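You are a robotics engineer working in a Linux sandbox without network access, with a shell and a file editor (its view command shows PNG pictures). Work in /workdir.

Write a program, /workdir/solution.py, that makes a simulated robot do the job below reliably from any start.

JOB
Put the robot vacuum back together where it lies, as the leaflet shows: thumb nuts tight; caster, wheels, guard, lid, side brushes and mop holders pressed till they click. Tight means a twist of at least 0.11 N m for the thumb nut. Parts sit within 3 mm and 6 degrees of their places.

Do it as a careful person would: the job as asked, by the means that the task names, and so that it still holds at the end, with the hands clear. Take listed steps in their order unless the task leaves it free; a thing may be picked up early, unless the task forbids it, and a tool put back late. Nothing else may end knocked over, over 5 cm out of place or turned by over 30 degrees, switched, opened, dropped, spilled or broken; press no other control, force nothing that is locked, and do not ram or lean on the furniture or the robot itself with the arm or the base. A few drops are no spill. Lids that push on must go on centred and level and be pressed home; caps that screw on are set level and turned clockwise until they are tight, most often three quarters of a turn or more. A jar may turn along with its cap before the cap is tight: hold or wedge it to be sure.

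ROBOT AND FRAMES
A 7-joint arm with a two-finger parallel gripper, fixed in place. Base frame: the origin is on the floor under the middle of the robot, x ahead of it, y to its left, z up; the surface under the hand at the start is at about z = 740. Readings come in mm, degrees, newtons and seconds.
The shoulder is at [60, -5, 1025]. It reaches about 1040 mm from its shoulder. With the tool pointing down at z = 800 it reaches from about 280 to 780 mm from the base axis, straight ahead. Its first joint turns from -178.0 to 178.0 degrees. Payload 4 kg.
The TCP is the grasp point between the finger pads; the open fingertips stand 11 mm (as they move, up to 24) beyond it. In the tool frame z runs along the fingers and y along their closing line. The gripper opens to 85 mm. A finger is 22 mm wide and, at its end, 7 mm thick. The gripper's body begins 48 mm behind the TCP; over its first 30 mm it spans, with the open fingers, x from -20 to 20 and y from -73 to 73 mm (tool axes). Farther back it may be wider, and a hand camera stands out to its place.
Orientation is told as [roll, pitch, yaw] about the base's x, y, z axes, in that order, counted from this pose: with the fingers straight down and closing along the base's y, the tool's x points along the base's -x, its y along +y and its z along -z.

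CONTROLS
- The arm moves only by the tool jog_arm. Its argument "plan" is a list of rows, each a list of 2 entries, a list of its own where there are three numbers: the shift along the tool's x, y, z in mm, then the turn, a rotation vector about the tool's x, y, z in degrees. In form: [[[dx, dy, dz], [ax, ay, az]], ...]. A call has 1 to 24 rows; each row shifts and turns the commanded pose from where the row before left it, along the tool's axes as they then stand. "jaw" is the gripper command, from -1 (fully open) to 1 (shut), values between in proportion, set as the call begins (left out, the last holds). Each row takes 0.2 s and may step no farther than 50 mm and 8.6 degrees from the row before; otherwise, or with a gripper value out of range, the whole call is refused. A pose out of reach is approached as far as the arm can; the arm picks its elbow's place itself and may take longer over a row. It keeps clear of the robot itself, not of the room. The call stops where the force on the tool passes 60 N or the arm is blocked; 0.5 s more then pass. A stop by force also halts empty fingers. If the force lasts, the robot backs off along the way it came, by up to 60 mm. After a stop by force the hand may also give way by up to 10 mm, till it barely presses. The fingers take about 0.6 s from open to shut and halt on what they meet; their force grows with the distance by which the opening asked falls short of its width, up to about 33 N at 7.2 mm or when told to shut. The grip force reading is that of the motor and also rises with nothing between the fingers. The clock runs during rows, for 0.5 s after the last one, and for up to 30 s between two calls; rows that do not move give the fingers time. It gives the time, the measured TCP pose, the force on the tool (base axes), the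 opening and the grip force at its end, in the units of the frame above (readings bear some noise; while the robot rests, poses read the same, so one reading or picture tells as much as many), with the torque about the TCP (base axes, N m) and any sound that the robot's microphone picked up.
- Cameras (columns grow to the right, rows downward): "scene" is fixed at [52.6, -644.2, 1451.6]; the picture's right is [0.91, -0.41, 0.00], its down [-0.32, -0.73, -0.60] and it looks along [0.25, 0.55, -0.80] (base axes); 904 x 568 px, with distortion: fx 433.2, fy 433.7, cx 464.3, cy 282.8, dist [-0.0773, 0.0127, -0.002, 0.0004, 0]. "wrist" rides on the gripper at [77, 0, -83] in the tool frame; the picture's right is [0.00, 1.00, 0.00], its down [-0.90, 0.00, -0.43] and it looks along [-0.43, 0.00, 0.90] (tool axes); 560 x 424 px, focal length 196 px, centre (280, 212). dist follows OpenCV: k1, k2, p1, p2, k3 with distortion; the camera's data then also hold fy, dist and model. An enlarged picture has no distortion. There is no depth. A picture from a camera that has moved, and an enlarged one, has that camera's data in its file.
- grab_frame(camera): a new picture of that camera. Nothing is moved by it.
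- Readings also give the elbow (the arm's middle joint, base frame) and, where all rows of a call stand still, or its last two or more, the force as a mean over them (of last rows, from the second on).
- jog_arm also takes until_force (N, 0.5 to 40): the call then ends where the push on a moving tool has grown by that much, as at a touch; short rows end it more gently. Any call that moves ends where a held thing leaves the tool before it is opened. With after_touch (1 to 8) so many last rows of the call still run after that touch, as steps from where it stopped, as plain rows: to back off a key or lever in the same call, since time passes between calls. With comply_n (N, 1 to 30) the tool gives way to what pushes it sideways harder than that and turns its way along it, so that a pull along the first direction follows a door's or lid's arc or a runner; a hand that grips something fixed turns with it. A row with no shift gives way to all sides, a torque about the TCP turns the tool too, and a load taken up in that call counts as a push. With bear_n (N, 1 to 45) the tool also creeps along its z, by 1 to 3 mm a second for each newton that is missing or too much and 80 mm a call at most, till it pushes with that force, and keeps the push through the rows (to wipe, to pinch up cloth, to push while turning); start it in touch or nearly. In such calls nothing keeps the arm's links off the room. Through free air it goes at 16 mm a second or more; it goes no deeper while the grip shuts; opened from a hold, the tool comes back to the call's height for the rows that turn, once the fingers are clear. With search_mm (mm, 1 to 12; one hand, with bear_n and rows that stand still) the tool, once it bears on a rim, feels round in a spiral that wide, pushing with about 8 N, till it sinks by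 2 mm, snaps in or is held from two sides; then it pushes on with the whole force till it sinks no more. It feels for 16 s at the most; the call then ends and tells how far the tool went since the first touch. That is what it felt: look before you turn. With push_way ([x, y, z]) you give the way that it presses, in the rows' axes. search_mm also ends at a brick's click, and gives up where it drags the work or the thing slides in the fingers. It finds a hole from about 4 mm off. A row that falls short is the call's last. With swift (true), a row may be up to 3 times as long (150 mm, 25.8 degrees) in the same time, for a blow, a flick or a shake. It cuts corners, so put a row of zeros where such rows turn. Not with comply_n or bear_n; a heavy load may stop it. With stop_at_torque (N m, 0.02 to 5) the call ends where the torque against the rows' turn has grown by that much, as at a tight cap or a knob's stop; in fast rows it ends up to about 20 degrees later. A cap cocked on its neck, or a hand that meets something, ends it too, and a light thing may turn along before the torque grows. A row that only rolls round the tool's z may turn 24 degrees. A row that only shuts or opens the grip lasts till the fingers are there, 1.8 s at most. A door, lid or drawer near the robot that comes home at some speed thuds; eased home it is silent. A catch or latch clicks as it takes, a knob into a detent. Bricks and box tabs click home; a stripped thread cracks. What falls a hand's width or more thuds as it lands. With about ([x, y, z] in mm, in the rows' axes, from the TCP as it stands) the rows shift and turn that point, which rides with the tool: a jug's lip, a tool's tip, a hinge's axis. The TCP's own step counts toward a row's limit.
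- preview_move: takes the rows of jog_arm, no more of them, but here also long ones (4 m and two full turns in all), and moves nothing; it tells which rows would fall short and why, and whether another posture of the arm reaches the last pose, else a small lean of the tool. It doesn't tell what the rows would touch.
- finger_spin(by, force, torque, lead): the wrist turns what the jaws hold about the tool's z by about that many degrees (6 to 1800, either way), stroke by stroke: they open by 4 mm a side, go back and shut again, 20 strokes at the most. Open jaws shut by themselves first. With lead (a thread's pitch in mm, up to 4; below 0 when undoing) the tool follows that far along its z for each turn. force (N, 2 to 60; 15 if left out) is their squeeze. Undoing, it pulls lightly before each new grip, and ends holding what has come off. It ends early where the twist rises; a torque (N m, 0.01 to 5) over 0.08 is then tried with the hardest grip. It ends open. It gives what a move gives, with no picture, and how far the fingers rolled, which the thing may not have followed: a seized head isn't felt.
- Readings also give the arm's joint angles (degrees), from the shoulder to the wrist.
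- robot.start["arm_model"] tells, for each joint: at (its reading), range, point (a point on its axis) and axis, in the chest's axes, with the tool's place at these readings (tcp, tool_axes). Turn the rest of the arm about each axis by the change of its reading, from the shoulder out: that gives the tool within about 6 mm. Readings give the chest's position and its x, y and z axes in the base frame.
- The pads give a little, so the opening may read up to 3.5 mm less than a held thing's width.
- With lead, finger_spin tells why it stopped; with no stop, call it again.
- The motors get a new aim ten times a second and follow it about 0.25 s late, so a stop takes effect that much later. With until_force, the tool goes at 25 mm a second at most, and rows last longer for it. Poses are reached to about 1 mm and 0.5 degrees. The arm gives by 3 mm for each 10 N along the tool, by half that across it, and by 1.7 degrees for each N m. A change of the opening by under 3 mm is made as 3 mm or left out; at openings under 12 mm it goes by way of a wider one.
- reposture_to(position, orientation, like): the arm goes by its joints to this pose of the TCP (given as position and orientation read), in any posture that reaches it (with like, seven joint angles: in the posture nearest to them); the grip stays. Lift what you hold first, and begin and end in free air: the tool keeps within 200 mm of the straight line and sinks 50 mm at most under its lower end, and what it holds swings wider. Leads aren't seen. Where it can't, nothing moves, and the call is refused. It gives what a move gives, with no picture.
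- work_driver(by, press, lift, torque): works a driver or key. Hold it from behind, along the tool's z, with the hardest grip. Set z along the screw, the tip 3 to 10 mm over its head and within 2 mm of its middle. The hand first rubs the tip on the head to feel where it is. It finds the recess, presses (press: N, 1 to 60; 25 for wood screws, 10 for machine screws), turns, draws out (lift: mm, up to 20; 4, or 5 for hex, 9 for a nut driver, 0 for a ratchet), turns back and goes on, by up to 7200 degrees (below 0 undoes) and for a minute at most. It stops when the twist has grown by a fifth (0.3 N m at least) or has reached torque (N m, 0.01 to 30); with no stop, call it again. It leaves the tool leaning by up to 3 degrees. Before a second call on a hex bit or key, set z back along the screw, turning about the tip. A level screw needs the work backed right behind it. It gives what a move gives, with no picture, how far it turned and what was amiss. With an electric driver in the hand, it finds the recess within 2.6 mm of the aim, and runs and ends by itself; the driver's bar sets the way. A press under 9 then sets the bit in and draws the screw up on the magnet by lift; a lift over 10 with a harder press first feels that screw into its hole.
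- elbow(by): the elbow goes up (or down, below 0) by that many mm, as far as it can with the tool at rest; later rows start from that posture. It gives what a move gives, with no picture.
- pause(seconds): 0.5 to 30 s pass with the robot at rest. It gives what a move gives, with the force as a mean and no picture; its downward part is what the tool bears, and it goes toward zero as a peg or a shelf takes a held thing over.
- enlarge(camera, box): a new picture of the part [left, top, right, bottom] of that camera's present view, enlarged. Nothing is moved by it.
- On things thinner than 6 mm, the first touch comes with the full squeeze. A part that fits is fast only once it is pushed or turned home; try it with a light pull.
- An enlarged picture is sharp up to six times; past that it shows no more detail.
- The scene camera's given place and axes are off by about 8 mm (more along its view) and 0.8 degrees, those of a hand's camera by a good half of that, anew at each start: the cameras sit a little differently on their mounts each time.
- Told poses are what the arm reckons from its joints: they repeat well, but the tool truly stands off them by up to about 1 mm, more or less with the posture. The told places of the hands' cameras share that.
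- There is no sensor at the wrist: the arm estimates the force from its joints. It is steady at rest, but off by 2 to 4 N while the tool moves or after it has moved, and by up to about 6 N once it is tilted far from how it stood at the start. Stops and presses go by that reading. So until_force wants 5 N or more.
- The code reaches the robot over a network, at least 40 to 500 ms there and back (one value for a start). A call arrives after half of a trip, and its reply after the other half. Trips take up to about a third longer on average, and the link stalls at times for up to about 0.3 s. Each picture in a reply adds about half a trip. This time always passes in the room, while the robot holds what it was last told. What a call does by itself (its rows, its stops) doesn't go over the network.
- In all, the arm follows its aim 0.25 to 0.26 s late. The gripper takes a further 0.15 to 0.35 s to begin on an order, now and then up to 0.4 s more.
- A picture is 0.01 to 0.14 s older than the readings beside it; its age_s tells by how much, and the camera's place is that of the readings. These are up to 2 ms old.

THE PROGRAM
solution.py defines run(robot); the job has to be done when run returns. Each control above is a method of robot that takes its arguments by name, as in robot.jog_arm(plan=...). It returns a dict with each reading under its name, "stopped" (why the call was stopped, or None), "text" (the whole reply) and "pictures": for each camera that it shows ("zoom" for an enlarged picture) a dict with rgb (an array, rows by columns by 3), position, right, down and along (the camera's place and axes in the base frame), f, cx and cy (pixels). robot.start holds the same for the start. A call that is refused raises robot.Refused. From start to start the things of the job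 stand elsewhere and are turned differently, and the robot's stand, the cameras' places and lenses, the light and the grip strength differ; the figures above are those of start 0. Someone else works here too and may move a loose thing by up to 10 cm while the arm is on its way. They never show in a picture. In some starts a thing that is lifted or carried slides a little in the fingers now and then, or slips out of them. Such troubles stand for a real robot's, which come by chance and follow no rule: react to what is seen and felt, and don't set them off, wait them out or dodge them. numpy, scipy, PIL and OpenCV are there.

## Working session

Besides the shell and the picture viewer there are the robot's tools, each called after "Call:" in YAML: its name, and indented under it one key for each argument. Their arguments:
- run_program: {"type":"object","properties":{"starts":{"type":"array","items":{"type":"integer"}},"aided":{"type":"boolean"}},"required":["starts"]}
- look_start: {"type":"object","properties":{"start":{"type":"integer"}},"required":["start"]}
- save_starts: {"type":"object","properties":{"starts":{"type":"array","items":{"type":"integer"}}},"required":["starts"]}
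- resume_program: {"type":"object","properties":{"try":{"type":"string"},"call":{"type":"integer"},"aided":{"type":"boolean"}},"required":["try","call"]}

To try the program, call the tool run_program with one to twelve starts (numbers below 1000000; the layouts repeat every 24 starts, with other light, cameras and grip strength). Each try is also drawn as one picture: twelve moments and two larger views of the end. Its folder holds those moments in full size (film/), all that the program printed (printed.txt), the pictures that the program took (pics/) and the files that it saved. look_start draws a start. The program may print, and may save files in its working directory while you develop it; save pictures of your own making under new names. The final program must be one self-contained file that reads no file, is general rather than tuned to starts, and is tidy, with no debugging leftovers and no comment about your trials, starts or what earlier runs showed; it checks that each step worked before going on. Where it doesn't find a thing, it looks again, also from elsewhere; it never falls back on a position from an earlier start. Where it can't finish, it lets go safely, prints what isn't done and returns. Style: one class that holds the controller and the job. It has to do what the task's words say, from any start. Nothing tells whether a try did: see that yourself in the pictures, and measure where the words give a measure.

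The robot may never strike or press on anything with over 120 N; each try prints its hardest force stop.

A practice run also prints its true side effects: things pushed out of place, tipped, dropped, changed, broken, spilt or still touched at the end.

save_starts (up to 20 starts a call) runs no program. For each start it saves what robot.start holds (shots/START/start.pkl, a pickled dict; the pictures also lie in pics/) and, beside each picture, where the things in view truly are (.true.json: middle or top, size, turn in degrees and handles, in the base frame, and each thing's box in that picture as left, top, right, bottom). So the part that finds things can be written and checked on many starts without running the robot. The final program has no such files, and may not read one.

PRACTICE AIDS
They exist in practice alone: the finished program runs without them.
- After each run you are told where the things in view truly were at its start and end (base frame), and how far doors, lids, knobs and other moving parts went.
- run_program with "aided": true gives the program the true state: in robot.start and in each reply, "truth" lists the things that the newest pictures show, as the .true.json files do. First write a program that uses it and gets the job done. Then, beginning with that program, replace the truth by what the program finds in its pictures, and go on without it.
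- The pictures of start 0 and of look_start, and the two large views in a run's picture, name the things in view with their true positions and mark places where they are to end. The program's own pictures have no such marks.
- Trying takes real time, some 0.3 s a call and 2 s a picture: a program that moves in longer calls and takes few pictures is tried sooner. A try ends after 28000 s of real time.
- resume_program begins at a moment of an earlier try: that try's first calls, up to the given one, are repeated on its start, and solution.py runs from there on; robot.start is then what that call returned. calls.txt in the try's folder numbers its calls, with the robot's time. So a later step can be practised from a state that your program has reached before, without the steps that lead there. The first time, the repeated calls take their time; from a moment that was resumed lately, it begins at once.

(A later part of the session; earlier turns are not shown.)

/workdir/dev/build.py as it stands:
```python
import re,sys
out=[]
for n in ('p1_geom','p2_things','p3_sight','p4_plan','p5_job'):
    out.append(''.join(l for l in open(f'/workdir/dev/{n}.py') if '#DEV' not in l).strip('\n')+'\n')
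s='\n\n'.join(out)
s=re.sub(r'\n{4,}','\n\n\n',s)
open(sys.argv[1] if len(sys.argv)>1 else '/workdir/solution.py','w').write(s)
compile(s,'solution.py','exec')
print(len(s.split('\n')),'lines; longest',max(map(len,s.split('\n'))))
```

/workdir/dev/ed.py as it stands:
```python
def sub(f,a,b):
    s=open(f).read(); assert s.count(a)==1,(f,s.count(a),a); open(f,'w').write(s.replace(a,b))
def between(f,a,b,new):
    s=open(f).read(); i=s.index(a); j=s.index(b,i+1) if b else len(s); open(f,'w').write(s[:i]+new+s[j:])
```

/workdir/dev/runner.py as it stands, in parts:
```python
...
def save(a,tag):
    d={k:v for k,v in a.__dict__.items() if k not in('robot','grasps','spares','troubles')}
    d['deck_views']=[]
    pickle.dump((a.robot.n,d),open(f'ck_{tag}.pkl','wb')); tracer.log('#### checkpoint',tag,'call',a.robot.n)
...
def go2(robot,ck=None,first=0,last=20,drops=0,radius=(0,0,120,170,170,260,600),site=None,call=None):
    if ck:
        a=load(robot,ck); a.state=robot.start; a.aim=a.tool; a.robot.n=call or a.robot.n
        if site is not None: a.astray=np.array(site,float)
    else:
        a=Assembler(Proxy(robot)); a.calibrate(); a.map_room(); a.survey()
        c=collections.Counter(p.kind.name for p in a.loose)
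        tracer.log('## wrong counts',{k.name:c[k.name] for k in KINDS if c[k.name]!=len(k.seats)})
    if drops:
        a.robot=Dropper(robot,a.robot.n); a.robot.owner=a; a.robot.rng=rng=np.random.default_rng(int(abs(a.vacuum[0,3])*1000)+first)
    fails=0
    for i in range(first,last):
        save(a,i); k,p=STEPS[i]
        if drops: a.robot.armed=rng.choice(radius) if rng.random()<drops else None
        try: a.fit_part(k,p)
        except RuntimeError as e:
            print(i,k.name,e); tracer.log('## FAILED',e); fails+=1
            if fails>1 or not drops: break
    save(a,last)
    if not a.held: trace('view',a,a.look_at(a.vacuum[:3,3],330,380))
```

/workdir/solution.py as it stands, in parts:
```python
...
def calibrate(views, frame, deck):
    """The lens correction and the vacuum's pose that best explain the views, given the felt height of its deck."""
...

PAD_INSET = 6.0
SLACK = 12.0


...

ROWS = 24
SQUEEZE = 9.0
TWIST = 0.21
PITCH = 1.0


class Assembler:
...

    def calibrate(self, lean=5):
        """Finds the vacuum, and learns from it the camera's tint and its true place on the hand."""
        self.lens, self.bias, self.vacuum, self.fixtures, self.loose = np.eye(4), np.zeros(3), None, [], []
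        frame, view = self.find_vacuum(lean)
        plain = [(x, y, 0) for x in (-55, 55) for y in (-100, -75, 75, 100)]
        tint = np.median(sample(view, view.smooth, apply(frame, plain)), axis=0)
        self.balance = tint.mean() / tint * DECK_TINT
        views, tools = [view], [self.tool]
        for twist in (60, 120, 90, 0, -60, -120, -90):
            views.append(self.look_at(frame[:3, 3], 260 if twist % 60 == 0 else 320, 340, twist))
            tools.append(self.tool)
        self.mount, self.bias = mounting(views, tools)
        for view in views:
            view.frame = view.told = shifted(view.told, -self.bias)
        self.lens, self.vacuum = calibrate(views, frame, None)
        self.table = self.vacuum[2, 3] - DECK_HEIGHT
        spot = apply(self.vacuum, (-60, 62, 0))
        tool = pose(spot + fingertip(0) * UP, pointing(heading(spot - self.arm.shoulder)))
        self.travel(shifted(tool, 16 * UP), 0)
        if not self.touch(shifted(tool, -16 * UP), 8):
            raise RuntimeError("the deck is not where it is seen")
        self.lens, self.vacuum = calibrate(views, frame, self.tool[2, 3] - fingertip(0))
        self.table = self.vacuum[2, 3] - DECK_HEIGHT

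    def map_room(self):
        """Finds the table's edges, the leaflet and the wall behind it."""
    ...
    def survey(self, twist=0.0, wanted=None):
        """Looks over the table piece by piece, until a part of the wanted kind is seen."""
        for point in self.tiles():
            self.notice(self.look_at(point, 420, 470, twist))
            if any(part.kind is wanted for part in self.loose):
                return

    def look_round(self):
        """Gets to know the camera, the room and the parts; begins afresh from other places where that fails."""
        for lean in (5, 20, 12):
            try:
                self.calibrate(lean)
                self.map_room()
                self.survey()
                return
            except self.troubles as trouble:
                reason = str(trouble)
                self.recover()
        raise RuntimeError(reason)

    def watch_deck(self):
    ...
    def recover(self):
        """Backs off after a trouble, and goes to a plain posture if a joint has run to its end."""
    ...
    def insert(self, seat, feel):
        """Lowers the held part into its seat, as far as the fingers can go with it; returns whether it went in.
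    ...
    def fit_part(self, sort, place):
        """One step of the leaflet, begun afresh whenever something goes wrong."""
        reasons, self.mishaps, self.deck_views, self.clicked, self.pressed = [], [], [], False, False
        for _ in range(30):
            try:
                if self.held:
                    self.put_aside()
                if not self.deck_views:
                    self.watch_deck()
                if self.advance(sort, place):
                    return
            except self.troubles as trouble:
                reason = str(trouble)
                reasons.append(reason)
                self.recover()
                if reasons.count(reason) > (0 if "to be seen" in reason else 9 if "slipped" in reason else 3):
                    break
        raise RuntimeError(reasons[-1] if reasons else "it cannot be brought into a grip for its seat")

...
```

View /tmp/ends.png

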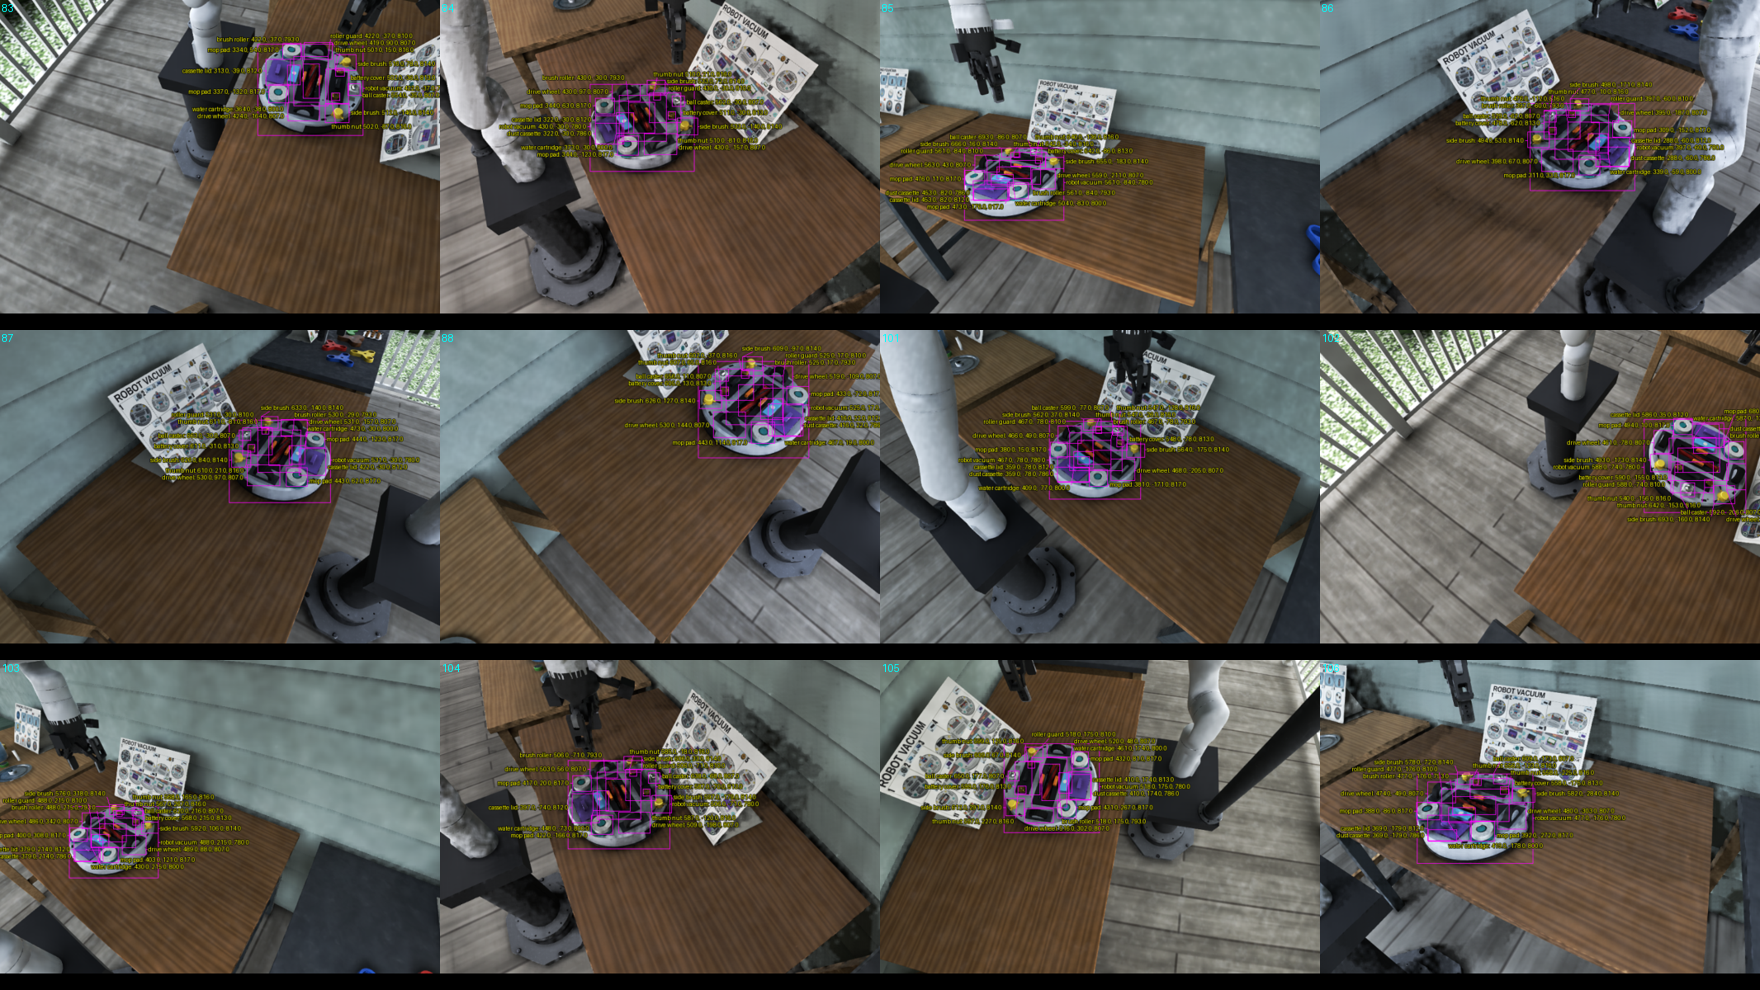

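```bash
cd /workdir && cat > /tmp/e9.py <<'EOF'
import sys; sys.path.insert(0,'/workdir/dev')
from ed import *
G,T,S,P,J=[f'/workdir/dev/{n}.py' for n in ('p1_geom','p2_things','p3_sight','p4_plan','p5_job')]
sub(J,"""ROWS = 24
SQUEEZE = 9.0
TWIST = 0.21
PITCH = 1.0
""","""ROWS = 24  # the most rows in one call
SQUEEZE = 9.0  # how much narrower than a part the fingers are told to close
TWIST = 0.21  # N m on a thumb nut
PITCH = 1.0  # of a thumb nut's thread
""")
sub(P,"""PAD_INSET = 6.0
SLACK = 12.0
""","""PAD_INSET = 6.0  # from a fingertip back to where its pad bears
SLACK = 12.0  # how much wider than a part the fingers open
""")
sub(J,"def calibrate(self, lean=5):","def calibrate(self, lean):")
sub(J,"""                reasons.append(reason)
""","""                reasons.append(reason)
                print(f"Setback with the {sort.name}: {reason}.")
""")
sub(J,"""                reason = str(trouble)
                self.recover()
        raise""","""                reason = str(trouble)
                print(f"Setback while looking round: {reason}.")
                self.recover()
        raise""")
sub('/workdir/dev/runner.py',"a.calibrate(); a.map_room(); a.survey()","a.look_round()")
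EOF
python /tmp/e9.py; python dev/build.py && python dev/lint.py solution.py; grep -n '.\{121,\}\|DEBUG\|trace\|#DEV\|open(' solution.py; cp solution.py dev/old/solution_032.py; diff dev/old/solution_031.py solution.py
```

```text
2050 lines; longest 120
unused method __init__
unused function run
no doc __init__
unused record fields []
990,991c990,991
< PAD_INSET = 6.0
< SLACK = 12.0
---
> PAD_INSET = 6.0  # from a fingertip back to where its pad bears
> SLACK = 12.0  # how much wider than a part the fingers open
1164,1167c1164,1167
< ROWS = 24
< SQUEEZE = 9.0
< TWIST = 0.21
< PITCH = 1.0
---
> ROWS = 24  # the most rows in one call
> SQUEEZE = 9.0  # how much narrower than a part the fingers are told to close
> TWIST = 0.21  # N m on a thumb nut
> PITCH = 1.0  # of a thumb nut's thread
1381c1381
<     def calibrate(self, lean=5):
---
>     def calibrate(self, lean):
1488a1489
>                 print(f"Setback while looking round: {reason}.")
2010a2012
>                 print(f"Setback with the {sort.name}: {reason}.")
```

Call:
run_program:
  starts: [113,114,115,116,117,118,119,120,121,122,123,124]

```text
start 113: the program ran to its end; ended at 1968 s after 972 calls; force stops 0; side effects: none; picture: runs/032_start113/film.png
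truly, at the start (base frame, mm): robot vacuum middle [514.0, -75.0, 780.0], turned -90.0 degrees; battery pack middle [553.0, 151.0, 755.0], turned 12.0 degrees; battery cover middle [651.0, 453.0, 747.0], turned 170.0 degrees; brush roller middle [360.0, 213.0, 754.0], turned -94.0 degrees; water cartridge middle [375.0, -436.0, 756.0], turned 22.0 degrees; dust cassette middle [375.0, -316.0, 760.0], turned -85.0 degrees; foam filter middle [708.0, -417.0, 746.0], turned -124.0 degrees; pleated filter middle [470.0, -413.0, 747.0], turned -103.0 degrees; mop pad middle [702.0, -298.0, 747.0], turned -67.0 degrees; mop pad middle [834.0, -614.0, 747.0], turned -97.0 degrees; thumb nut middle [434.0, 489.0, 746.0], turned -64.0 degrees; thumb nut middle [648.0, 370.0, 746.0], turned 165.0 degrees; ball caster middle [636.0, 140.0, 755.0], turned -81.0 degrees; drive wheel middle [759.0, 167.0, 758.0], turned -95.0 degrees; drive wheel middle [551.0, 323.0, 758.0], turned -127.0 degrees; roller guard middle [441.0, 235.0, 748.0], turned -85.0 degrees
truly, at the end (base frame, mm): robot vacuum middle [514.0, -75.0, 780.0], turned -90.0 degrees; battery cover middle [595.0, -75.0, 813.0], turned 90.0 degrees; brush roller middle [514.0, -75.0, 793.0], turned 90.0 degrees; water cartridge middle [457.0, -75.0, 800.0], turned 90.0 degrees; dust cassette middle [406.0, -76.0, 786.0], turned -90.0 degrees; mop pad middle [426.0, 17.0, 817.0], turned -37.0 degrees; mop pad middle [428.0, -169.0, 817.0], turned 9.0 degrees; thumb nut middle [594.0, -23.0, 816.0], turned -136.0 degrees; thumb nut middle [595.0, -125.0, 816.0], turned 109.0 degrees; ball caster middle [646.0, -74.0, 807.0], turned 90.0 degrees; drive wheel middle [515.0, -202.0, 807.0], turned 90.0 degrees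; drive wheel middle [514.0, 52.0, 807.0], turned -90.0 degrees; roller guard middle [514.0, -75.0, 810.0], turned 90.0 degrees; side brush middle [617.0, 28.0, 814.0], turned -29.0 degrees; side brush middle [604.0, -184.0, 814.0], turned -150.0 degrees; cassette lid middle [406.0, -76.0, 812.0], turned -89.0 degrees
The vacuum is assembled.

start 114: the program ran to its end; ended at 1819 s after 993 calls; force stops 0; side effects: none; picture: runs/032_start114/film.png
truly, at the start (base frame, mm): robot vacuum middle [405.0, -125.0, 780.0], turned -90.0 degrees; battery pack middle [507.0, 105.0, 755.0], turned -97.0 degrees; battery cover middle [422.0, 374.0, 747.0], turned -18.0 degrees; brush roller middle [291.0, 181.0, 754.0], turned -89.0 degrees; water cartridge middle [682.0, -379.0, 756.0], turned -178.0 degrees; dust cassette middle [265.0, -551.0, 760.0], turned -108.0 degrees; foam filter middle [332.0, -679.0, 746.0], turned 88.0 degrees; pleated filter middle [363.0, -531.0, 747.0], turned 53.0 degrees; mop pad middle [574.0, -381.0, 747.0], turned 40.0 degrees; mop pad middle [561.0, -524.0, 747.0], turned -2.0 degrees; thumb nut middle [587.0, 181.0, 746.0], turned 157.0 degrees; thumb nut middle [242.0, 301.0, 746.0], turned 125.0 degrees; ball caster middle [279.0, 400.0, 755.0], turned 58.0 degrees; drive wheel middle [484.0, 224.0, 758.0], turned -164.0 degrees; drive wheel middle [694.0, 223.0, 758.0], turned -168.0 degrees; roller guard middle [378.0, 178.0, 748.0], turned 96.0 degrees
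truly, at the end (base frame, mm): robot vacuum middle [405.0, -125.0, 780.0], turned -90.0 degrees; battery cover middle [485.0, -127.0, 813.0], turned -90.0 degrees; brush roller middle [405.0, -126.0, 793.0], turned 90.0 degrees; water cartridge middle [347.0, -125.0, 800.0], turned 90.0 degrees; dust cassette middle [296.0, -125.0, 786.0], turned -90.0 degrees; mop pad middle [319.0, -32.0, 817.0], turned 70.0 degrees; mop pad middle [318.0, -219.0, 817.0], turned -18.0 degrees; thumb nut middle [485.0, -177.0, 816.0], turned 112.0 degrees; thumb nut middle [485.0, -75.0, 816.0], turned 34.0 degrees; ball caster middle [537.0, -126.0, 807.0], turned 90.0 degrees; drive wheel middle [404.0, -252.0, 807.0], turned -90.0 degrees; drive wheel middle [406.0, 2.0, 807.0], turned 90.0 degrees; roller guard middle [405.0, -125.0, 810.0], turned -90.0 degrees; side brush middle [495.0, -24.0, 814.0], turned -150.0 degrees; side brush middle [507.0, -236.0, 814.0], turned -31.0 degrees; cassette lid middle [296.0, -125.0, 812.0], turned -90.0 degrees
The vacuum is assembled.

start 115: the program ran to its end; ended at 1870 s after 957 calls; force stops 0; side effects: none; picture: runs/032_start115/film.png
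truly, at the start (base frame, mm): robot vacuum middle [530.0, 20.0, 780.0], turned -90.0 degrees; battery pack middle [855.0, 321.0, 755.0], turned 50.0 degrees; battery cover middle [568.0, 402.0, 747.0], turned 78.0 degrees; brush roller middle [384.0, 299.0, 754.0], turned -91.0 degrees; water cartridge middle [485.0, -462.0, 756.0], turned -102.0 degrees; dust cassette middle [376.0, -223.0, 760.0], turned -92.0 degrees; foam filter middle [453.0, -207.0, 746.0], turned 97.0 degrees; pleated filter middle [540.0, -352.0, 747.0], turned 158.0 degrees; mop pad middle [694.0, -275.0, 747.0], turned 170.0 degrees; mop pad middle [396.0, -475.0, 747.0], turned -6.0 degrees; thumb nut middle [579.0, 297.0, 746.0], turned 57.0 degrees; thumb nut middle [331.0, 236.0, 746.0], turned 79.0 degrees; ball caster middle [431.0, 604.0, 755.0], turned -83.0 degrees; drive wheel middle [666.0, 300.0, 758.0], turned -88.0 degrees; drive wheel middle [667.0, 513.0, 758.0], turned 7.0 degrees; roller guard middle [456.0, 337.0, 748.0], turned -89.0 degrees
truly, at the end (base frame, mm): robot vacuum middle [531.0, 20.0, 780.0], turned -90.0 degrees; battery cover middle [611.0, 20.0, 813.0], turned 90.0 degrees; brush roller middle [530.0, 20.0, 793.0], turned -90.0 degrees; water cartridge middle [473.0, 20.0, 800.0], turned -90.0 degrees; dust cassette middle [422.0, 20.0, 786.0], turned 90.0 degrees; mop pad middle [444.0, 114.0, 817.0], turned -144.0 degrees; mop pad middle [444.0, -74.0, 817.0], turned 39.0 degrees; thumb nut middle [611.0, -31.0, 816.0], turned 14.0 degrees; thumb nut middle [610.0, 71.0, 816.0], turned 16.0 degrees; ball caster middle [663.0, 20.0, 807.0], turned 89.0 degrees; drive wheel middle [530.0, 147.0, 807.0], turned -90.0 degrees; drive wheel middle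 [531.0, -107.0, 807.0], turned -90.0 degrees; roller guard middle [531.0, 20.0, 810.0], turned -90.0 degrees; side brush middle [634.0, -90.0, 814.0], turned -29.0 degrees; side brush middle [626.0, 134.0, 814.0], turned 89.0 degrees; cassette lid middle [422.0, 20.0, 812.0], turned -90.0 degrees
The vacuum is assembled.

start 116: the program ran to its end; ended at 1893 s after 1005 calls; force stops 0; side effects: none; picture: runs/032_start116/film.png
truly, at the start (base frame, mm): robot vacuum middle [467.0, -87.0, 780.0], turned -93.0 degrees; battery pack middle [488.0, 208.0, 755.0], turned -100.0 degrees; battery cover middle [538.0, 399.0, 747.0], turned -92.0 degrees; brush roller middle [305.0, 224.0, 754.0], turned -83.0 degrees; water cartridge middle [350.0, -561.0, 756.0], turned -163.0 degrees; dust cassette middle [330.0, -332.0, 760.0], turned 103.0 degrees; foam filter middle [437.0, -330.0, 746.0], turned -87.0 degrees; pleated filter middle [458.0, -584.0, 747.0], turned -154.0 degrees; mop pad middle [640.0, -318.0, 747.0], turned -155.0 degrees; mop pad middle [596.0, -411.0, 747.0], turned -70.0 degrees; thumb nut middle [648.0, 183.0, 746.0], turned 82.0 degrees; thumb nut middle [303.0, 473.0, 746.0], turned 72.0 degrees; ball caster middle [307.0, 375.0, 755.0], turned 29.0 degrees; drive wheel middle [685.0, 285.0, 758.0], turned -96.0 degrees; drive wheel middle [573.0, 139.0, 758.0], turned -91.0 degrees; roller guard middle [385.0, 243.0, 748.0], turned -91.0 degrees
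truly, at the end (base frame, mm): robot vacuum middle [467.0, -87.0, 780.0], turned -93.0 degrees; battery cover middle [548.0, -92.0, 813.0], turned -93.0 degrees; brush roller middle [467.0, -87.0, 793.0], turned 86.0 degrees; water cartridge middle [410.0, -83.0, 800.0], turned -93.0 degrees; dust cassette middle [359.0, -80.0, 786.0], turned 87.0 degrees; mop pad middle [386.0, 11.0, 817.0], turned -129.0 degrees; mop pad middle [376.0, -175.0, 817.0], turned -74.0 degrees; thumb nut middle [544.0, -142.0, 816.0], turned 37.0 degrees; thumb nut middle [550.0, -40.0, 816.0], turned -4.0 degrees; ball caster middle [599.0, -94.0, 807.0], turned 87.0 degrees; drive wheel middle [475.0, 40.0, 807.0], turned 87.0 degrees; drive wheel middle [460.0, -213.0, 807.0], turned -93.0 degrees; roller guard middle [467.0, -87.0, 810.0], turned 87.0 degrees; side brush middle [562.0, 10.0, 814.0], turned -154.0 degrees; side brush middle [550.0, -202.0, 814.0], turned -153.0 degrees; cassette lid middle [359.0, -80.0, 812.0], turned -94.0 degrees
Setback with the water cartridge: the fingers did not close on it.
Setback with the foam filter: it slipped out of the fingers.
The vacuum is assembled.

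start 117: the program ran to its end; ended at 2012 s after 1017 calls; force stops 0; side effects: none; picture: runs/032_start117/film.png
truly, at the start (base frame, mm): robot vacuum middle [389.0, -290.0, 780.0], turned -135.0 degrees; battery pack middle [690.0, -223.0, 755.0], turned -72.0 degrees; battery cover middle [653.0, 118.0, 747.0], turned 169.0 degrees; brush roller middle [468.0, 33.0, 754.0], turned -144.0 degrees; water cartridge middle [52.0, -568.0, 756.0], turned -127.0 degrees; dust cassette middle [109.0, -351.0, 760.0], turned -147.0 degrees; foam filter middle [190.0, -440.0, 746.0], turned -144.0 degrees; pleated filter middle [-24.0, -657.0, 747.0], turned 74.0 degrees; mop pad middle [125.0, -505.0, 747.0], turned 61.0 degrees; mop pad middle [314.0, -624.0, 747.0], turned 179.0 degrees; thumb nut middle [779.0, -140.0, 746.0], turned -138.0 degrees; thumb nut middle [779.0, 9.0, 746.0], turned 156.0 degrees; ball caster middle [637.0, -51.0, 755.0], turned -86.0 degrees; drive wheel middle [601.0, -145.0, 758.0], turned -166.0 degrees; drive wheel middle [707.0, -95.0, 758.0], turned 84.0 degrees; roller guard middle [536.0, -31.0, 748.0], turned -132.0 degrees
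truly, at the end (base frame, mm): robot vacuum middle [389.0, -290.0, 780.0], turned -135.0 degrees; battery cover middle [446.0, -347.0, 813.0], turned 45.0 degrees; brush roller middle [389.0, -290.0, 793.0], turned -135.0 degrees; water cartridge middle [349.0, -249.0, 800.0], turned -135.0 degrees; dust cassette middle [312.0, -214.0, 786.0], turned 45.0 degrees; mop pad middle [262.0, -295.0, 817.0], turned 92.0 degrees; mop pad middle [393.0, -163.0, 817.0], turned -141.0 degrees; thumb nut middle [410.0, -383.0, 816.0], turned 180.0 degrees; thumb nut middle [482.0, -310.0, 816.0], turned 115.0 degrees; ball caster middle [483.0, -383.0, 807.0], turned -135.0 degrees; drive wheel middle [479.0, -200.0, 807.0], turned 45.0 degrees; drive wheel middle [300.0, -380.0, 807.0], turned 45.0 degrees; roller guard middle [389.0, -290.0, 810.0], turned -135.0 degrees; side brush middle [534.0, -291.0, 814.0], turned -76.0 degrees; side brush middle [375.0, -431.0, 814.0], turned 165.0 degrees; cassette lid middle [312.0, -214.0, 812.0], turned 45.0 degrees
Setback with the side brush: it slipped out of the fingers.
The vacuum is assembled.

start 118: the program ran to its end; ended at 1977 s after 990 calls; force stops 0; side effects: none; picture: runs/032_start118/film.png
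truly, at the start (base frame, mm): robot vacuum middle [430.0, 20.0, 780.0], turned -90.0 degrees; battery pack middle [276.0, 494.0, 755.0], turned -83.0 degrees; battery cover middle [506.0, 547.0, 747.0], turned 93.0 degrees; brush roller middle [228.0, 228.0, 754.0], turned 96.0 degrees; water cartridge middle [392.0, -492.0, 756.0], turned 75.0 degrees; dust cassette middle [281.0, -263.0, 760.0], turned -91.0 degrees; foam filter middle [365.0, -220.0, 746.0], turned -107.0 degrees; pleated filter middle [355.0, -337.0, 747.0], turned -79.0 degrees; mop pad middle [744.0, -370.0, 747.0], turned 47.0 degrees; mop pad middle [676.0, -237.0, 747.0], turned 63.0 degrees; thumb nut middle [439.0, 372.0, 746.0], turned 57.0 degrees; thumb nut middle [482.0, 314.0, 746.0], turned 166.0 degrees; ball caster middle [438.0, 430.0, 755.0], turned 95.0 degrees; drive wheel middle [569.0, 249.0, 758.0], turned -5.0 degrees; drive wheel middle [595.0, 421.0, 758.0], turned -10.0 degrees; roller guard middle [343.0, 314.0, 748.0], turned -103.0 degrees
truly, at the end (base frame, mm): robot vacuum middle [430.0, 20.0, 780.0], turned -90.0 degrees; battery cover middle [510.0, 19.0, 813.0], turned 90.0 degrees; brush roller middle [430.0, 20.0, 793.0], turned 90.0 degrees; water cartridge middle [373.0, 20.0, 800.0], turned 90.0 degrees; dust cassette middle [322.0, 20.0, 786.0], turned 90.0 degrees; mop pad middle [343.0, 113.0, 817.0], turned 78.0 degrees; mop pad middle [344.0, -73.0, 817.0], turned 63.0 degrees; thumb nut middle [510.0, 71.0, 816.0], turned 12.0 degrees; thumb nut middle [510.0, -31.0, 816.0], turned 111.0 degrees; ball caster middle [562.0, 20.0, 807.0], turned -90.0 degrees; drive wheel middle [430.0, 147.0, 807.0], turned 90.0 degrees; drive wheel middle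 [430.0, -107.0, 807.0], turned -90.0 degrees; roller guard middle [430.0, 20.0, 810.0], turned -90.0 degrees; side brush middle [533.0, 122.0, 814.0], turned -30.0 degrees; side brush middle [519.0, -90.0, 814.0], turned -150.0 degrees; cassette lid middle [322.0, 20.0, 813.0], turned 90.0 degrees
Setback with the thumb nut: it slipped out of the fingers.
Setback with the pleated filter: it slipped out of the fingers.
Setback with the drive wheel: it slipped out of the fingers.
The vacuum is assembled.

start 119: the program ran to its end; ended at 2136 s after 1033 calls; force stops 0; side effects: none; picture: runs/032_start119/film.png
truly, at the start (base frame, mm): robot vacuum middle [478.0, -84.0, 780.0], turned -91.0 degrees; battery pack middle [375.0, 407.0, 755.0], turned 92.0 degrees; battery cover middle [502.0, 317.0, 747.0], turned 90.0 degrees; brush roller middle [323.0, 191.0, 754.0], turned -89.0 degrees; water cartridge middle [395.0, -616.0, 756.0], turned 161.0 degrees; dust cassette middle [306.0, -323.0, 760.0], turned -90.0 degrees; foam filter middle [643.0, -506.0, 746.0], turned -118.0 degrees; pleated filter middle [469.0, -304.0, 747.0], turned -91.0 degrees; mop pad middle [399.0, -407.0, 747.0], turned -16.0 degrees; mop pad middle [756.0, -328.0, 747.0], turned -29.0 degrees; thumb nut middle [607.0, 320.0, 746.0], turned 163.0 degrees; thumb nut middle [469.0, 444.0, 746.0], turned 132.0 degrees; ball caster middle [312.0, 322.0, 755.0], turned -110.0 degrees; drive wheel middle [580.0, 150.0, 758.0], turned 125.0 degrees; drive wheel middle [703.0, 256.0, 758.0], turned 65.0 degrees; roller guard middle [398.0, 204.0, 748.0], turned -88.0 degrees
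truly, at the end (base frame, mm): robot vacuum middle [478.0, -84.0, 780.0], turned -91.0 degrees; battery cover middle [559.0, -86.0, 813.0], turned 89.0 degrees; brush roller middle [478.0, -85.0, 793.0], turned 89.0 degrees; water cartridge middle [420.0, -84.0, 800.0], turned -91.0 degrees; dust cassette middle [369.0, -83.0, 786.0], turned -91.0 degrees; mop pad middle [391.0, -177.0, 817.0], turned -1.0 degrees; mop pad middle [393.0, 10.0, 817.0], turned -45.0 degrees; thumb nut middle [559.0, -34.0, 816.0], turned 113.0 degrees; thumb nut middle [558.0, -136.0, 816.0], turned 50.0 degrees; ball caster middle [610.0, -86.0, 807.0], turned 90.0 degrees; drive wheel middle [477.0, -211.0, 807.0], turned -91.0 degrees; drive wheel middle [480.0, 43.0, 807.0], turned 89.0 degrees; roller guard middle [478.0, -84.0, 810.0], turned 89.0 degrees; side brush middle [576.0, 28.0, 814.0], turned 88.0 degrees; side brush middle [566.0, -195.0, 814.0], turned -151.0 degrees; cassette lid middle [369.0, -83.0, 812.0], turned 89.0 degrees
Setback with the foam filter: the fingers did not close on it.
The vacuum is assembled.

start 120: the program ran to its end; ended at 1823 s after 948 calls; force stops 0; side effects: none; picture: runs/032_start120/film.png
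truly, at the start (base frame, mm): robot vacuum middle [430.0, -80.0, 780.0], turned -90.0 degrees; battery pack middle [507.0, 142.0, 755.0], turned -31.0 degrees; battery cover middle [446.0, 338.0, 747.0], turned -84.0 degrees; brush roller middle [266.0, 226.0, 754.0], turned -103.0 degrees; water cartridge middle [392.0, -608.0, 756.0], turned -56.0 degrees; dust cassette middle [296.0, -310.0, 760.0], turned -91.0 degrees; foam filter middle [389.0, -320.0, 746.0], turned 67.0 degrees; pleated filter middle [333.0, -450.0, 747.0], turned -5.0 degrees; mop pad middle [626.0, -300.0, 747.0], turned -157.0 degrees; mop pad middle [585.0, -442.0, 747.0], turned 56.0 degrees; thumb nut middle [229.0, 49.0, 746.0], turned -86.0 degrees; thumb nut middle [524.0, 286.0, 746.0], turned 52.0 degrees; ball caster middle [355.0, 393.0, 755.0], turned -130.0 degrees; drive wheel middle [697.0, 163.0, 758.0], turned 22.0 degrees; drive wheel middle [584.0, 274.0, 758.0], turned 0.0 degrees; roller guard middle [353.0, 226.0, 748.0], turned -89.0 degrees
truly, at the end (base frame, mm): robot vacuum middle [430.0, -80.0, 780.0], turned -90.0 degrees; battery cover middle [511.0, -80.0, 813.0], turned -90.0 degrees; brush roller middle [430.0, -80.0, 793.0], turned 90.0 degrees; water cartridge middle [373.0, -80.0, 800.0], turned -90.0 degrees; dust cassette middle [322.0, -81.0, 786.0], turned -90.0 degrees; mop pad middle [343.0, -173.0, 817.0], turned -157.0 degrees; mop pad middle [343.0, 13.0, 817.0], turned 101.0 degrees; thumb nut middle [510.0, -131.0, 816.0], turned 19.0 degrees; thumb nut middle [510.0, -29.0, 816.0], turned -176.0 degrees; ball caster middle [562.0, -80.0, 807.0], turned -90.0 degrees; drive wheel middle [430.0, 47.0, 807.0], turned 90.0 degrees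; drive wheel middle [430.0, -207.0, 807.0], turned 90.0 degrees; roller guard middle [430.0, -80.0, 810.0], turned 90.0 degrees; side brush middle [526.0, -178.0, 814.0], turned 90.0 degrees; side brush middle [520.0, 22.0, 814.0], turned -148.0 degrees; cassette lid middle [322.0, -81.0, 812.0], turned -90.0 degrees
The vacuum is assembled.

start 121: the program ran to its end; ended at 1941 s after 1020 calls; force stops 0; side effects: none; picture: runs/032_start121/film.png
truly, at the start (base frame, mm): robot vacuum middle [580.0, 20.0, 780.0], turned -90.0 degrees; battery pack middle [559.0, 572.0, 755.0], turned -107.0 degrees; battery cover middle [622.0, 421.0, 747.0], turned -87.0 degrees; brush roller middle [405.0, 401.0, 754.0], turned 82.0 degrees; water cartridge middle [424.0, -466.0, 756.0], turned 0.0 degrees; dust cassette middle [435.0, -214.0, 760.0], turned -95.0 degrees; foam filter middle [525.0, -240.0, 746.0], turned -1.0 degrees; pleated filter middle [424.0, -351.0, 747.0], turned 105.0 degrees; mop pad middle [725.0, -217.0, 747.0], turned -62.0 degrees; mop pad middle [816.0, -305.0, 747.0], turned -77.0 degrees; thumb nut middle [866.0, 364.0, 746.0], turned -133.0 degrees; thumb nut middle [482.0, 464.0, 746.0], turned 66.0 degrees; ball caster middle [656.0, 282.0, 755.0], turned -3.0 degrees; drive wheel middle [742.0, 255.0, 758.0], turned -7.0 degrees; drive wheel middle [802.0, 462.0, 758.0], turned -41.0 degrees; roller guard middle [496.0, 318.0, 748.0], turned -97.0 degrees
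truly, at the end (base frame, mm): robot vacuum middle [581.0, 20.0, 780.0], turned -90.0 degrees; battery cover middle [662.0, 20.0, 813.0], turned -90.0 degrees; brush roller middle [581.0, 21.0, 793.0], turned 90.0 degrees; water cartridge middle [523.0, 20.0, 800.0], turned 90.0 degrees; dust cassette middle [472.0, 20.0, 786.0], turned 90.0 degrees; mop pad middle [494.0, 114.0, 817.0], turned -33.0 degrees; mop pad middle [494.0, -72.0, 817.0], turned 53.0 degrees; thumb nut middle [661.0, -31.0, 816.0], turned 91.0 degrees; thumb nut middle [661.0, 71.0, 816.0], turned 7.0 degrees; ball caster middle [713.0, 20.0, 807.0], turned 90.0 degrees; drive wheel middle [581.0, 147.0, 807.0], turned 89.0 degrees; drive wheel middle [581.0, -107.0, 807.0], turned 90.0 degrees; roller guard middle [581.0, 20.0, 810.0], turned -90.0 degrees; side brush middle [677.0, 134.0, 814.0], turned 87.0 degrees; side brush middle [670.0, -90.0, 814.0], turned -150.0 degrees; cassette lid middle [472.0, 20.0, 812.0], turned 90.0 degrees
The vacuum is assembled.

start 122: the program ran to its end; ended at 1843 s after 1017 calls; force stops 0; side effects: none; picture: runs/032_start122/film.png
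truly, at the start (base frame, mm): robot vacuum middle [470.0, -28.0, 780.0], turned -93.0 degrees; battery pack middle [564.0, 261.0, 755.0], turned -170.0 degrees; battery cover middle [728.0, 259.0, 747.0], turned -99.0 degrees; brush roller middle [326.0, 303.0, 754.0], turned -93.0 degrees; water cartridge middle [420.0, -445.0, 756.0], turned -170.0 degrees; dust cassette middle [330.0, -279.0, 760.0], turned -86.0 degrees; foam filter middle [406.0, -262.0, 746.0], turned -101.0 degrees; pleated filter middle [421.0, -367.0, 747.0], turned -91.0 degrees; mop pad middle [534.0, -404.0, 747.0], turned 146.0 degrees; mop pad middle [658.0, -369.0, 747.0], turned -61.0 degrees; thumb nut middle [486.0, 303.0, 746.0], turned 101.0 degrees; thumb nut middle [521.0, 195.0, 746.0], turned -126.0 degrees; ball caster middle [428.0, 485.0, 755.0], turned -142.0 degrees; drive wheel middle [532.0, 389.0, 758.0], turned 93.0 degrees; drive wheel middle [718.0, 405.0, 758.0], turned -60.0 degrees; roller guard middle [412.0, 271.0, 748.0], turned -86.0 degrees
truly, at the end (base frame, mm): robot vacuum middle [471.0, -29.0, 780.0], turned -93.0 degrees; battery cover middle [551.0, -33.0, 813.0], turned -93.0 degrees; brush roller middle [470.0, -28.0, 793.0], turned 87.0 degrees; water cartridge middle [413.0, -26.0, 800.0], turned -93.0 degrees; dust cassette middle [362.0, -23.0, 786.0], turned -93.0 degrees; mop pad middle [389.0, 69.0, 817.0], turned -159.0 degrees; mop pad middle [380.0, -117.0, 817.0], turned -49.0 degrees; thumb nut middle [548.0, -84.0, 816.0], turned 52.0 degrees; thumb nut middle [553.0, 18.0, 816.0], turned -175.0 degrees; ball caster middle [602.0, -36.0, 807.0], turned 87.0 degrees; drive wheel middle [477.0, 98.0, 807.0], turned 87.0 degrees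; drive wheel middle [464.0, -155.0, 807.0], turned -93.0 degrees; roller guard middle [471.0, -29.0, 810.0], turned 87.0 degrees; side brush middle [568.0, -144.0, 814.0], turned -33.0 degrees; side brush middle [579.0, 68.0, 814.0], turned -32.0 degrees; cassette lid middle [362.0, -23.0, 812.0], turned -93.0 degrees
Setback with the ball caster: the fingers did not close on it.
Setback with the foam filter: it slipped out of the fingers.
The vacuum is assembled.

start 123: the program ran to its end; ended at 1902 s after 1017 calls; force stops 0; side effects: none; picture: runs/032_start123/film.png
truly, at the start (base frame, mm): robot vacuum middle [406.0, -36.0, 780.0], turned -90.0 degrees; battery pack middle [359.0, 473.0, 755.0], turned 26.0 degrees; battery cover middle [512.0, 363.0, 747.0], turned -71.0 degrees; brush roller middle [245.0, 270.0, 754.0], turned -88.0 degrees; water cartridge middle [389.0, -493.0, 756.0], turned 55.0 degrees; dust cassette middle [275.0, -280.0, 760.0], turned -68.0 degrees; foam filter middle [374.0, -259.0, 746.0], turned -82.0 degrees; pleated filter middle [373.0, -376.0, 747.0], turned -64.0 degrees; mop pad middle [483.0, -354.0, 747.0], turned -109.0 degrees; mop pad middle [583.0, -293.0, 747.0], turned 68.0 degrees; thumb nut middle [608.0, 437.0, 746.0], turned 103.0 degrees; thumb nut middle [283.0, 490.0, 746.0], turned -20.0 degrees; ball caster middle [429.0, 222.0, 755.0], turned -124.0 degrees; drive wheel middle [635.0, 250.0, 758.0], turned -81.0 degrees; drive wheel middle [510.0, 229.0, 758.0], turned 166.0 degrees; roller guard middle [330.0, 244.0, 748.0], turned -96.0 degrees
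truly, at the end (base frame, mm): robot vacuum middle [406.0, -36.0, 780.0], turned -90.0 degrees; battery cover middle [487.0, -36.0, 813.0], turned -90.0 degrees; brush roller middle [406.0, -36.0, 793.0], turned 90.0 degrees; water cartridge middle [348.0, -37.0, 800.0], turned 90.0 degrees; dust cassette middle [297.0, -37.0, 786.0], turned -90.0 degrees; mop pad middle [319.0, 57.0, 817.0], turned -50.0 degrees; mop pad middle [320.0, -130.0, 817.0], turned 68.0 degrees; thumb nut middle [486.0, 15.0, 816.0], turned 47.0 degrees; thumb nut middle [486.0, -87.0, 816.0], turned -109.0 degrees; ball caster middle [538.0, -35.0, 807.0], turned 91.0 degrees; drive wheel middle [407.0, -163.0, 807.0], turned 90.0 degrees; drive wheel middle [405.0, 91.0, 807.0], turned -90.0 degrees; roller guard middle [406.0, -36.0, 810.0], turned 90.0 degrees; side brush middle [501.0, 79.0, 814.0], turned 91.0 degrees; side brush middle [495.0, -145.0, 814.0], turned -151.0 degrees; cassette lid middle [297.0, -37.0, 812.0], turned 90.0 degrees
Setback with the brush roller: the fingers met something.
Setback with the drive wheel: it slipped out of the fingers.
Setback with the drive wheel: it slipped out of the fingers.
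Setback with the mop holder: it slipped out of the fingers.
The vacuum is assembled.

start 124: the program ran to its end; ended at 2127 s after 1200 calls; force stops 0; side effects: none; picture: runs/032_start124/film.png
truly, at the start (base frame, mm): robot vacuum middle [567.0, 210.0, 780.0], turned -89.0 degrees; battery pack middle [763.0, 503.0, 755.0], turned -108.0 degrees; battery cover middle [642.0, 686.0, 747.0], turned 176.0 degrees; brush roller middle [346.0, 502.0, 754.0], turned -90.0 degrees; water cartridge middle [678.0, -287.0, 756.0], turned 2.0 degrees; dust cassette middle [366.0, -50.0, 760.0], turned 48.0 degrees; foam filter middle [481.0, -45.0, 746.0], turned -103.0 degrees; pleated filter middle [461.0, -179.0, 747.0], turned -163.0 degrees; mop pad middle [717.0, -5.0, 747.0], turned -92.0 degrees; mop pad middle [696.0, -83.0, 747.0], turned -89.0 degrees; thumb nut middle [696.0, 443.0, 746.0], turned 27.0 degrees; thumb nut middle [672.0, 557.0, 746.0], turned -68.0 degrees; ball caster middle [337.0, 620.0, 755.0], turned 15.0 degrees; drive wheel middle [588.0, 460.0, 758.0], turned -105.0 degrees; drive wheel middle [383.0, 787.0, 758.0], turned 16.0 degrees; roller guard middle [461.0, 570.0, 748.0], turned -82.0 degrees
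truly, at the end (base frame, mm): robot vacuum middle [567.0, 211.0, 780.0], turned -89.0 degrees; battery cover middle [648.0, 212.0, 813.0], turned 91.0 degrees; brush roller middle [567.0, 211.0, 793.0], turned -89.0 degrees; water cartridge middle [510.0, 209.0, 800.0], turned 91.0 degrees; dust cassette middle [459.0, 209.0, 786.0], turned 91.0 degrees; mop pad middle [482.0, 117.0, 817.0], turned -77.0 degrees; mop pad middle [479.0, 302.0, 817.0], turned -58.0 degrees; thumb nut middle [648.0, 161.0, 816.0], turned -10.0 degrees; thumb nut middle [646.0, 263.0, 816.0], turned 137.0 degrees; ball caster middle [699.0, 213.0, 807.0], turned 91.0 degrees; drive wheel middle [565.0, 338.0, 807.0], turned 91.0 degrees; drive wheel middle [570.0, 84.0, 807.0], turned -89.0 degrees; roller guard middle [567.0, 211.0, 810.0], turned -89.0 degrees; side brush middle [672.0, 103.0, 814.0], turned -28.0 degrees; side brush middle [668.0, 315.0, 814.0], turned -28.0 degrees; cassette lid middle [459.0, 209.0, 812.0], turned 91.0 degrees
Setback with the brush roller: it slipped out of the fingers.
The vacuum is assembled.
```

```bash
cd /workdir && cmp solution.py dev/old/solution_032.py && echo same && python -m py_compile solution.py && wc -l solution.py && ls runs | grep '^032' && ls runs/032_start113 runs/032_start113/film && python -c "
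from PIL import Image
print(Image.open('runs/032_start113/film.png').size)"
```

```text
same
2049 solution.py
032_start113
032_start114
032_start115
032_start116
032_start117
032_start118
032_start119
032_start120
032_start121
032_start122
032_start123
032_start124
runs/032_start113:
calls.txt
film
film.png
pics
printed.txt
solution.py

runs/032_start113/film:
00_0s.png
01_44s.png
02_129s.png
03_185s.png
04_290s.png
05_405s.png
06_695s.png
07_984s.png
08_1212s.png
09_1416s.png
10_1746s.png
11_1968s.png
(1280, 1000)
```

```bash
cd /workdir && for d in runs/032_start*; do echo "== $d"; cat $d/printed.txt | head -40; done | cut -c1-160 | grep -v '^$' | head -330
```

```text
== runs/032_start113
The vacuum is assembled.
== runs/032_start114
The vacuum is assembled.
== runs/032_start115
The vacuum is assembled.
== runs/032_start116
Setback with the water cartridge: the fingers did not close on it.
Setback with the foam filter: it slipped out of the fingers.
The vacuum is assembled.
== runs/032_start117
Setback with the side brush: it slipped out of the fingers.
The vacuum is assembled.
== runs/032_start118
Setback with the thumb nut: it slipped out of the fingers.
Setback with the pleated filter: it slipped out of the fingers.
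Setback with the drive wheel: it slipped out of the fingers.
The vacuum is assembled.
== runs/032_start119
Setback with the foam filter: the fingers did not close on it.
The vacuum is assembled.
== runs/032_start120
The vacuum is assembled.
== runs/032_start121
The vacuum is assembled.
== runs/032_start122
Setback with the ball caster: the fingers did not close on it.
Setback with the foam filter: it slipped out of the fingers.
The vacuum is assembled.
== runs/032_start123
Setback with the brush roller: the fingers met something.
Setback with the drive wheel: it slipped out of the fingers.
Setback with the drive wheel: it slipped out of the fingers.
Setback with the mop holder: it slipped out of the fingers.
The vacuum is assembled.
== runs/032_start124
Setback with the brush roller: it slipped out of the fingers.
The vacuum is assembled.
```

View /workdir/runs/032_start123/film.png

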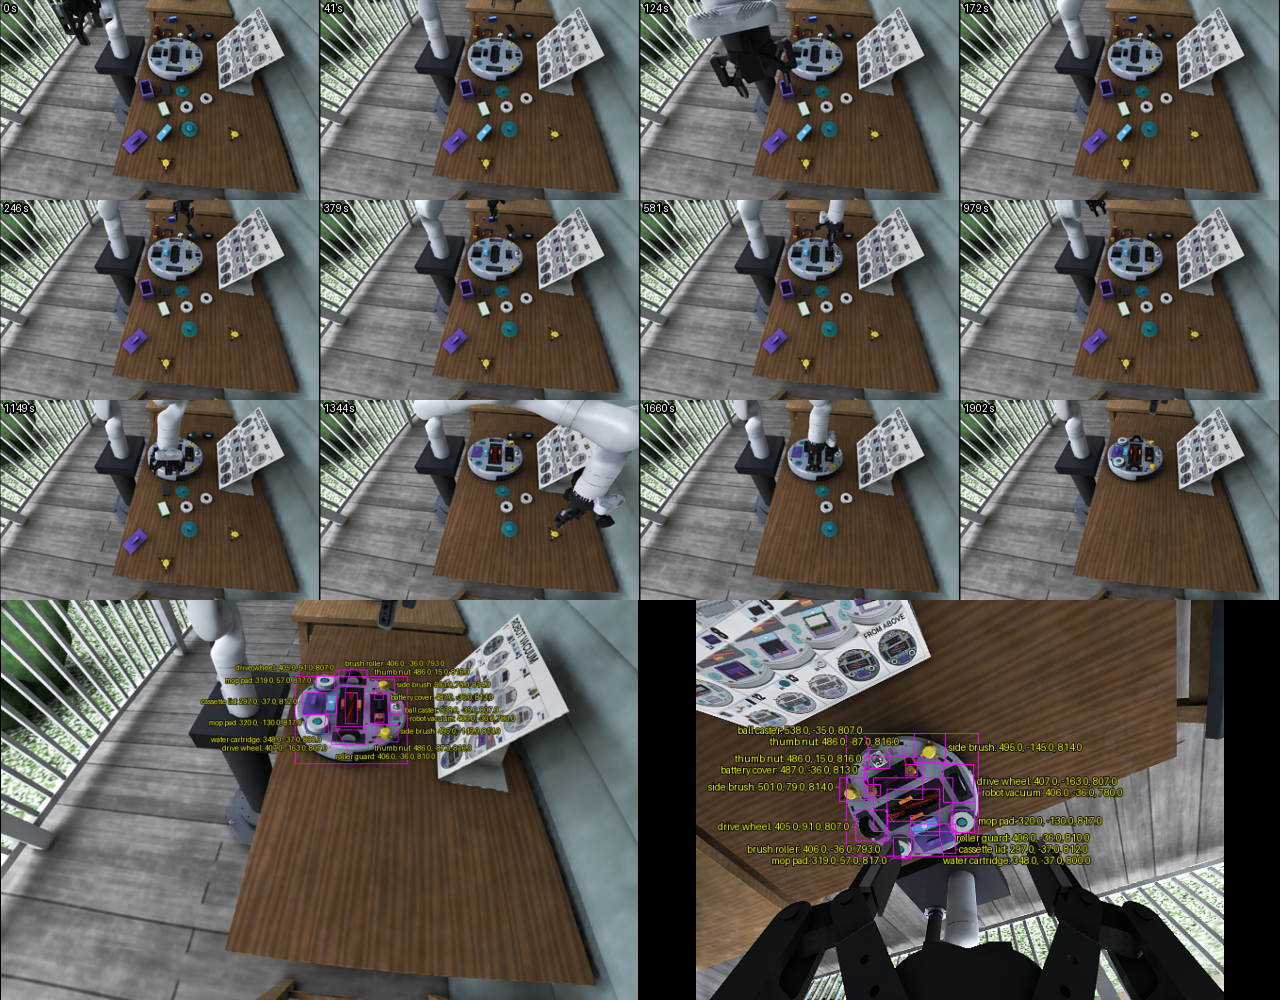

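```bash
cd /workdir && python -c "
from PIL import Image, ImageDraw
import glob
ds=sorted(glob.glob('runs/032_start*'))
W,H=452,284
m=Image.new('RGB',(W*3,H*4))
for i,d in enumerate(ds):
    f=sorted(glob.glob(d+'/film/*.png'))[-1]
    im=Image.open(f).convert('RGB')
    w,h=im.size
    im=im.crop((int(w*0.25),0,int(w*1.0),int(h*0.85))).resize((W,H),Image.LANCZOS)
    ImageDraw.Draw(im).text((4,4),d[-3:],fill=(255,255,0))
    m.paste(im,((i%3)*W,(i//3)*H))
m.save('dev/ends_032.png')
"
```

```text
(no output)
```

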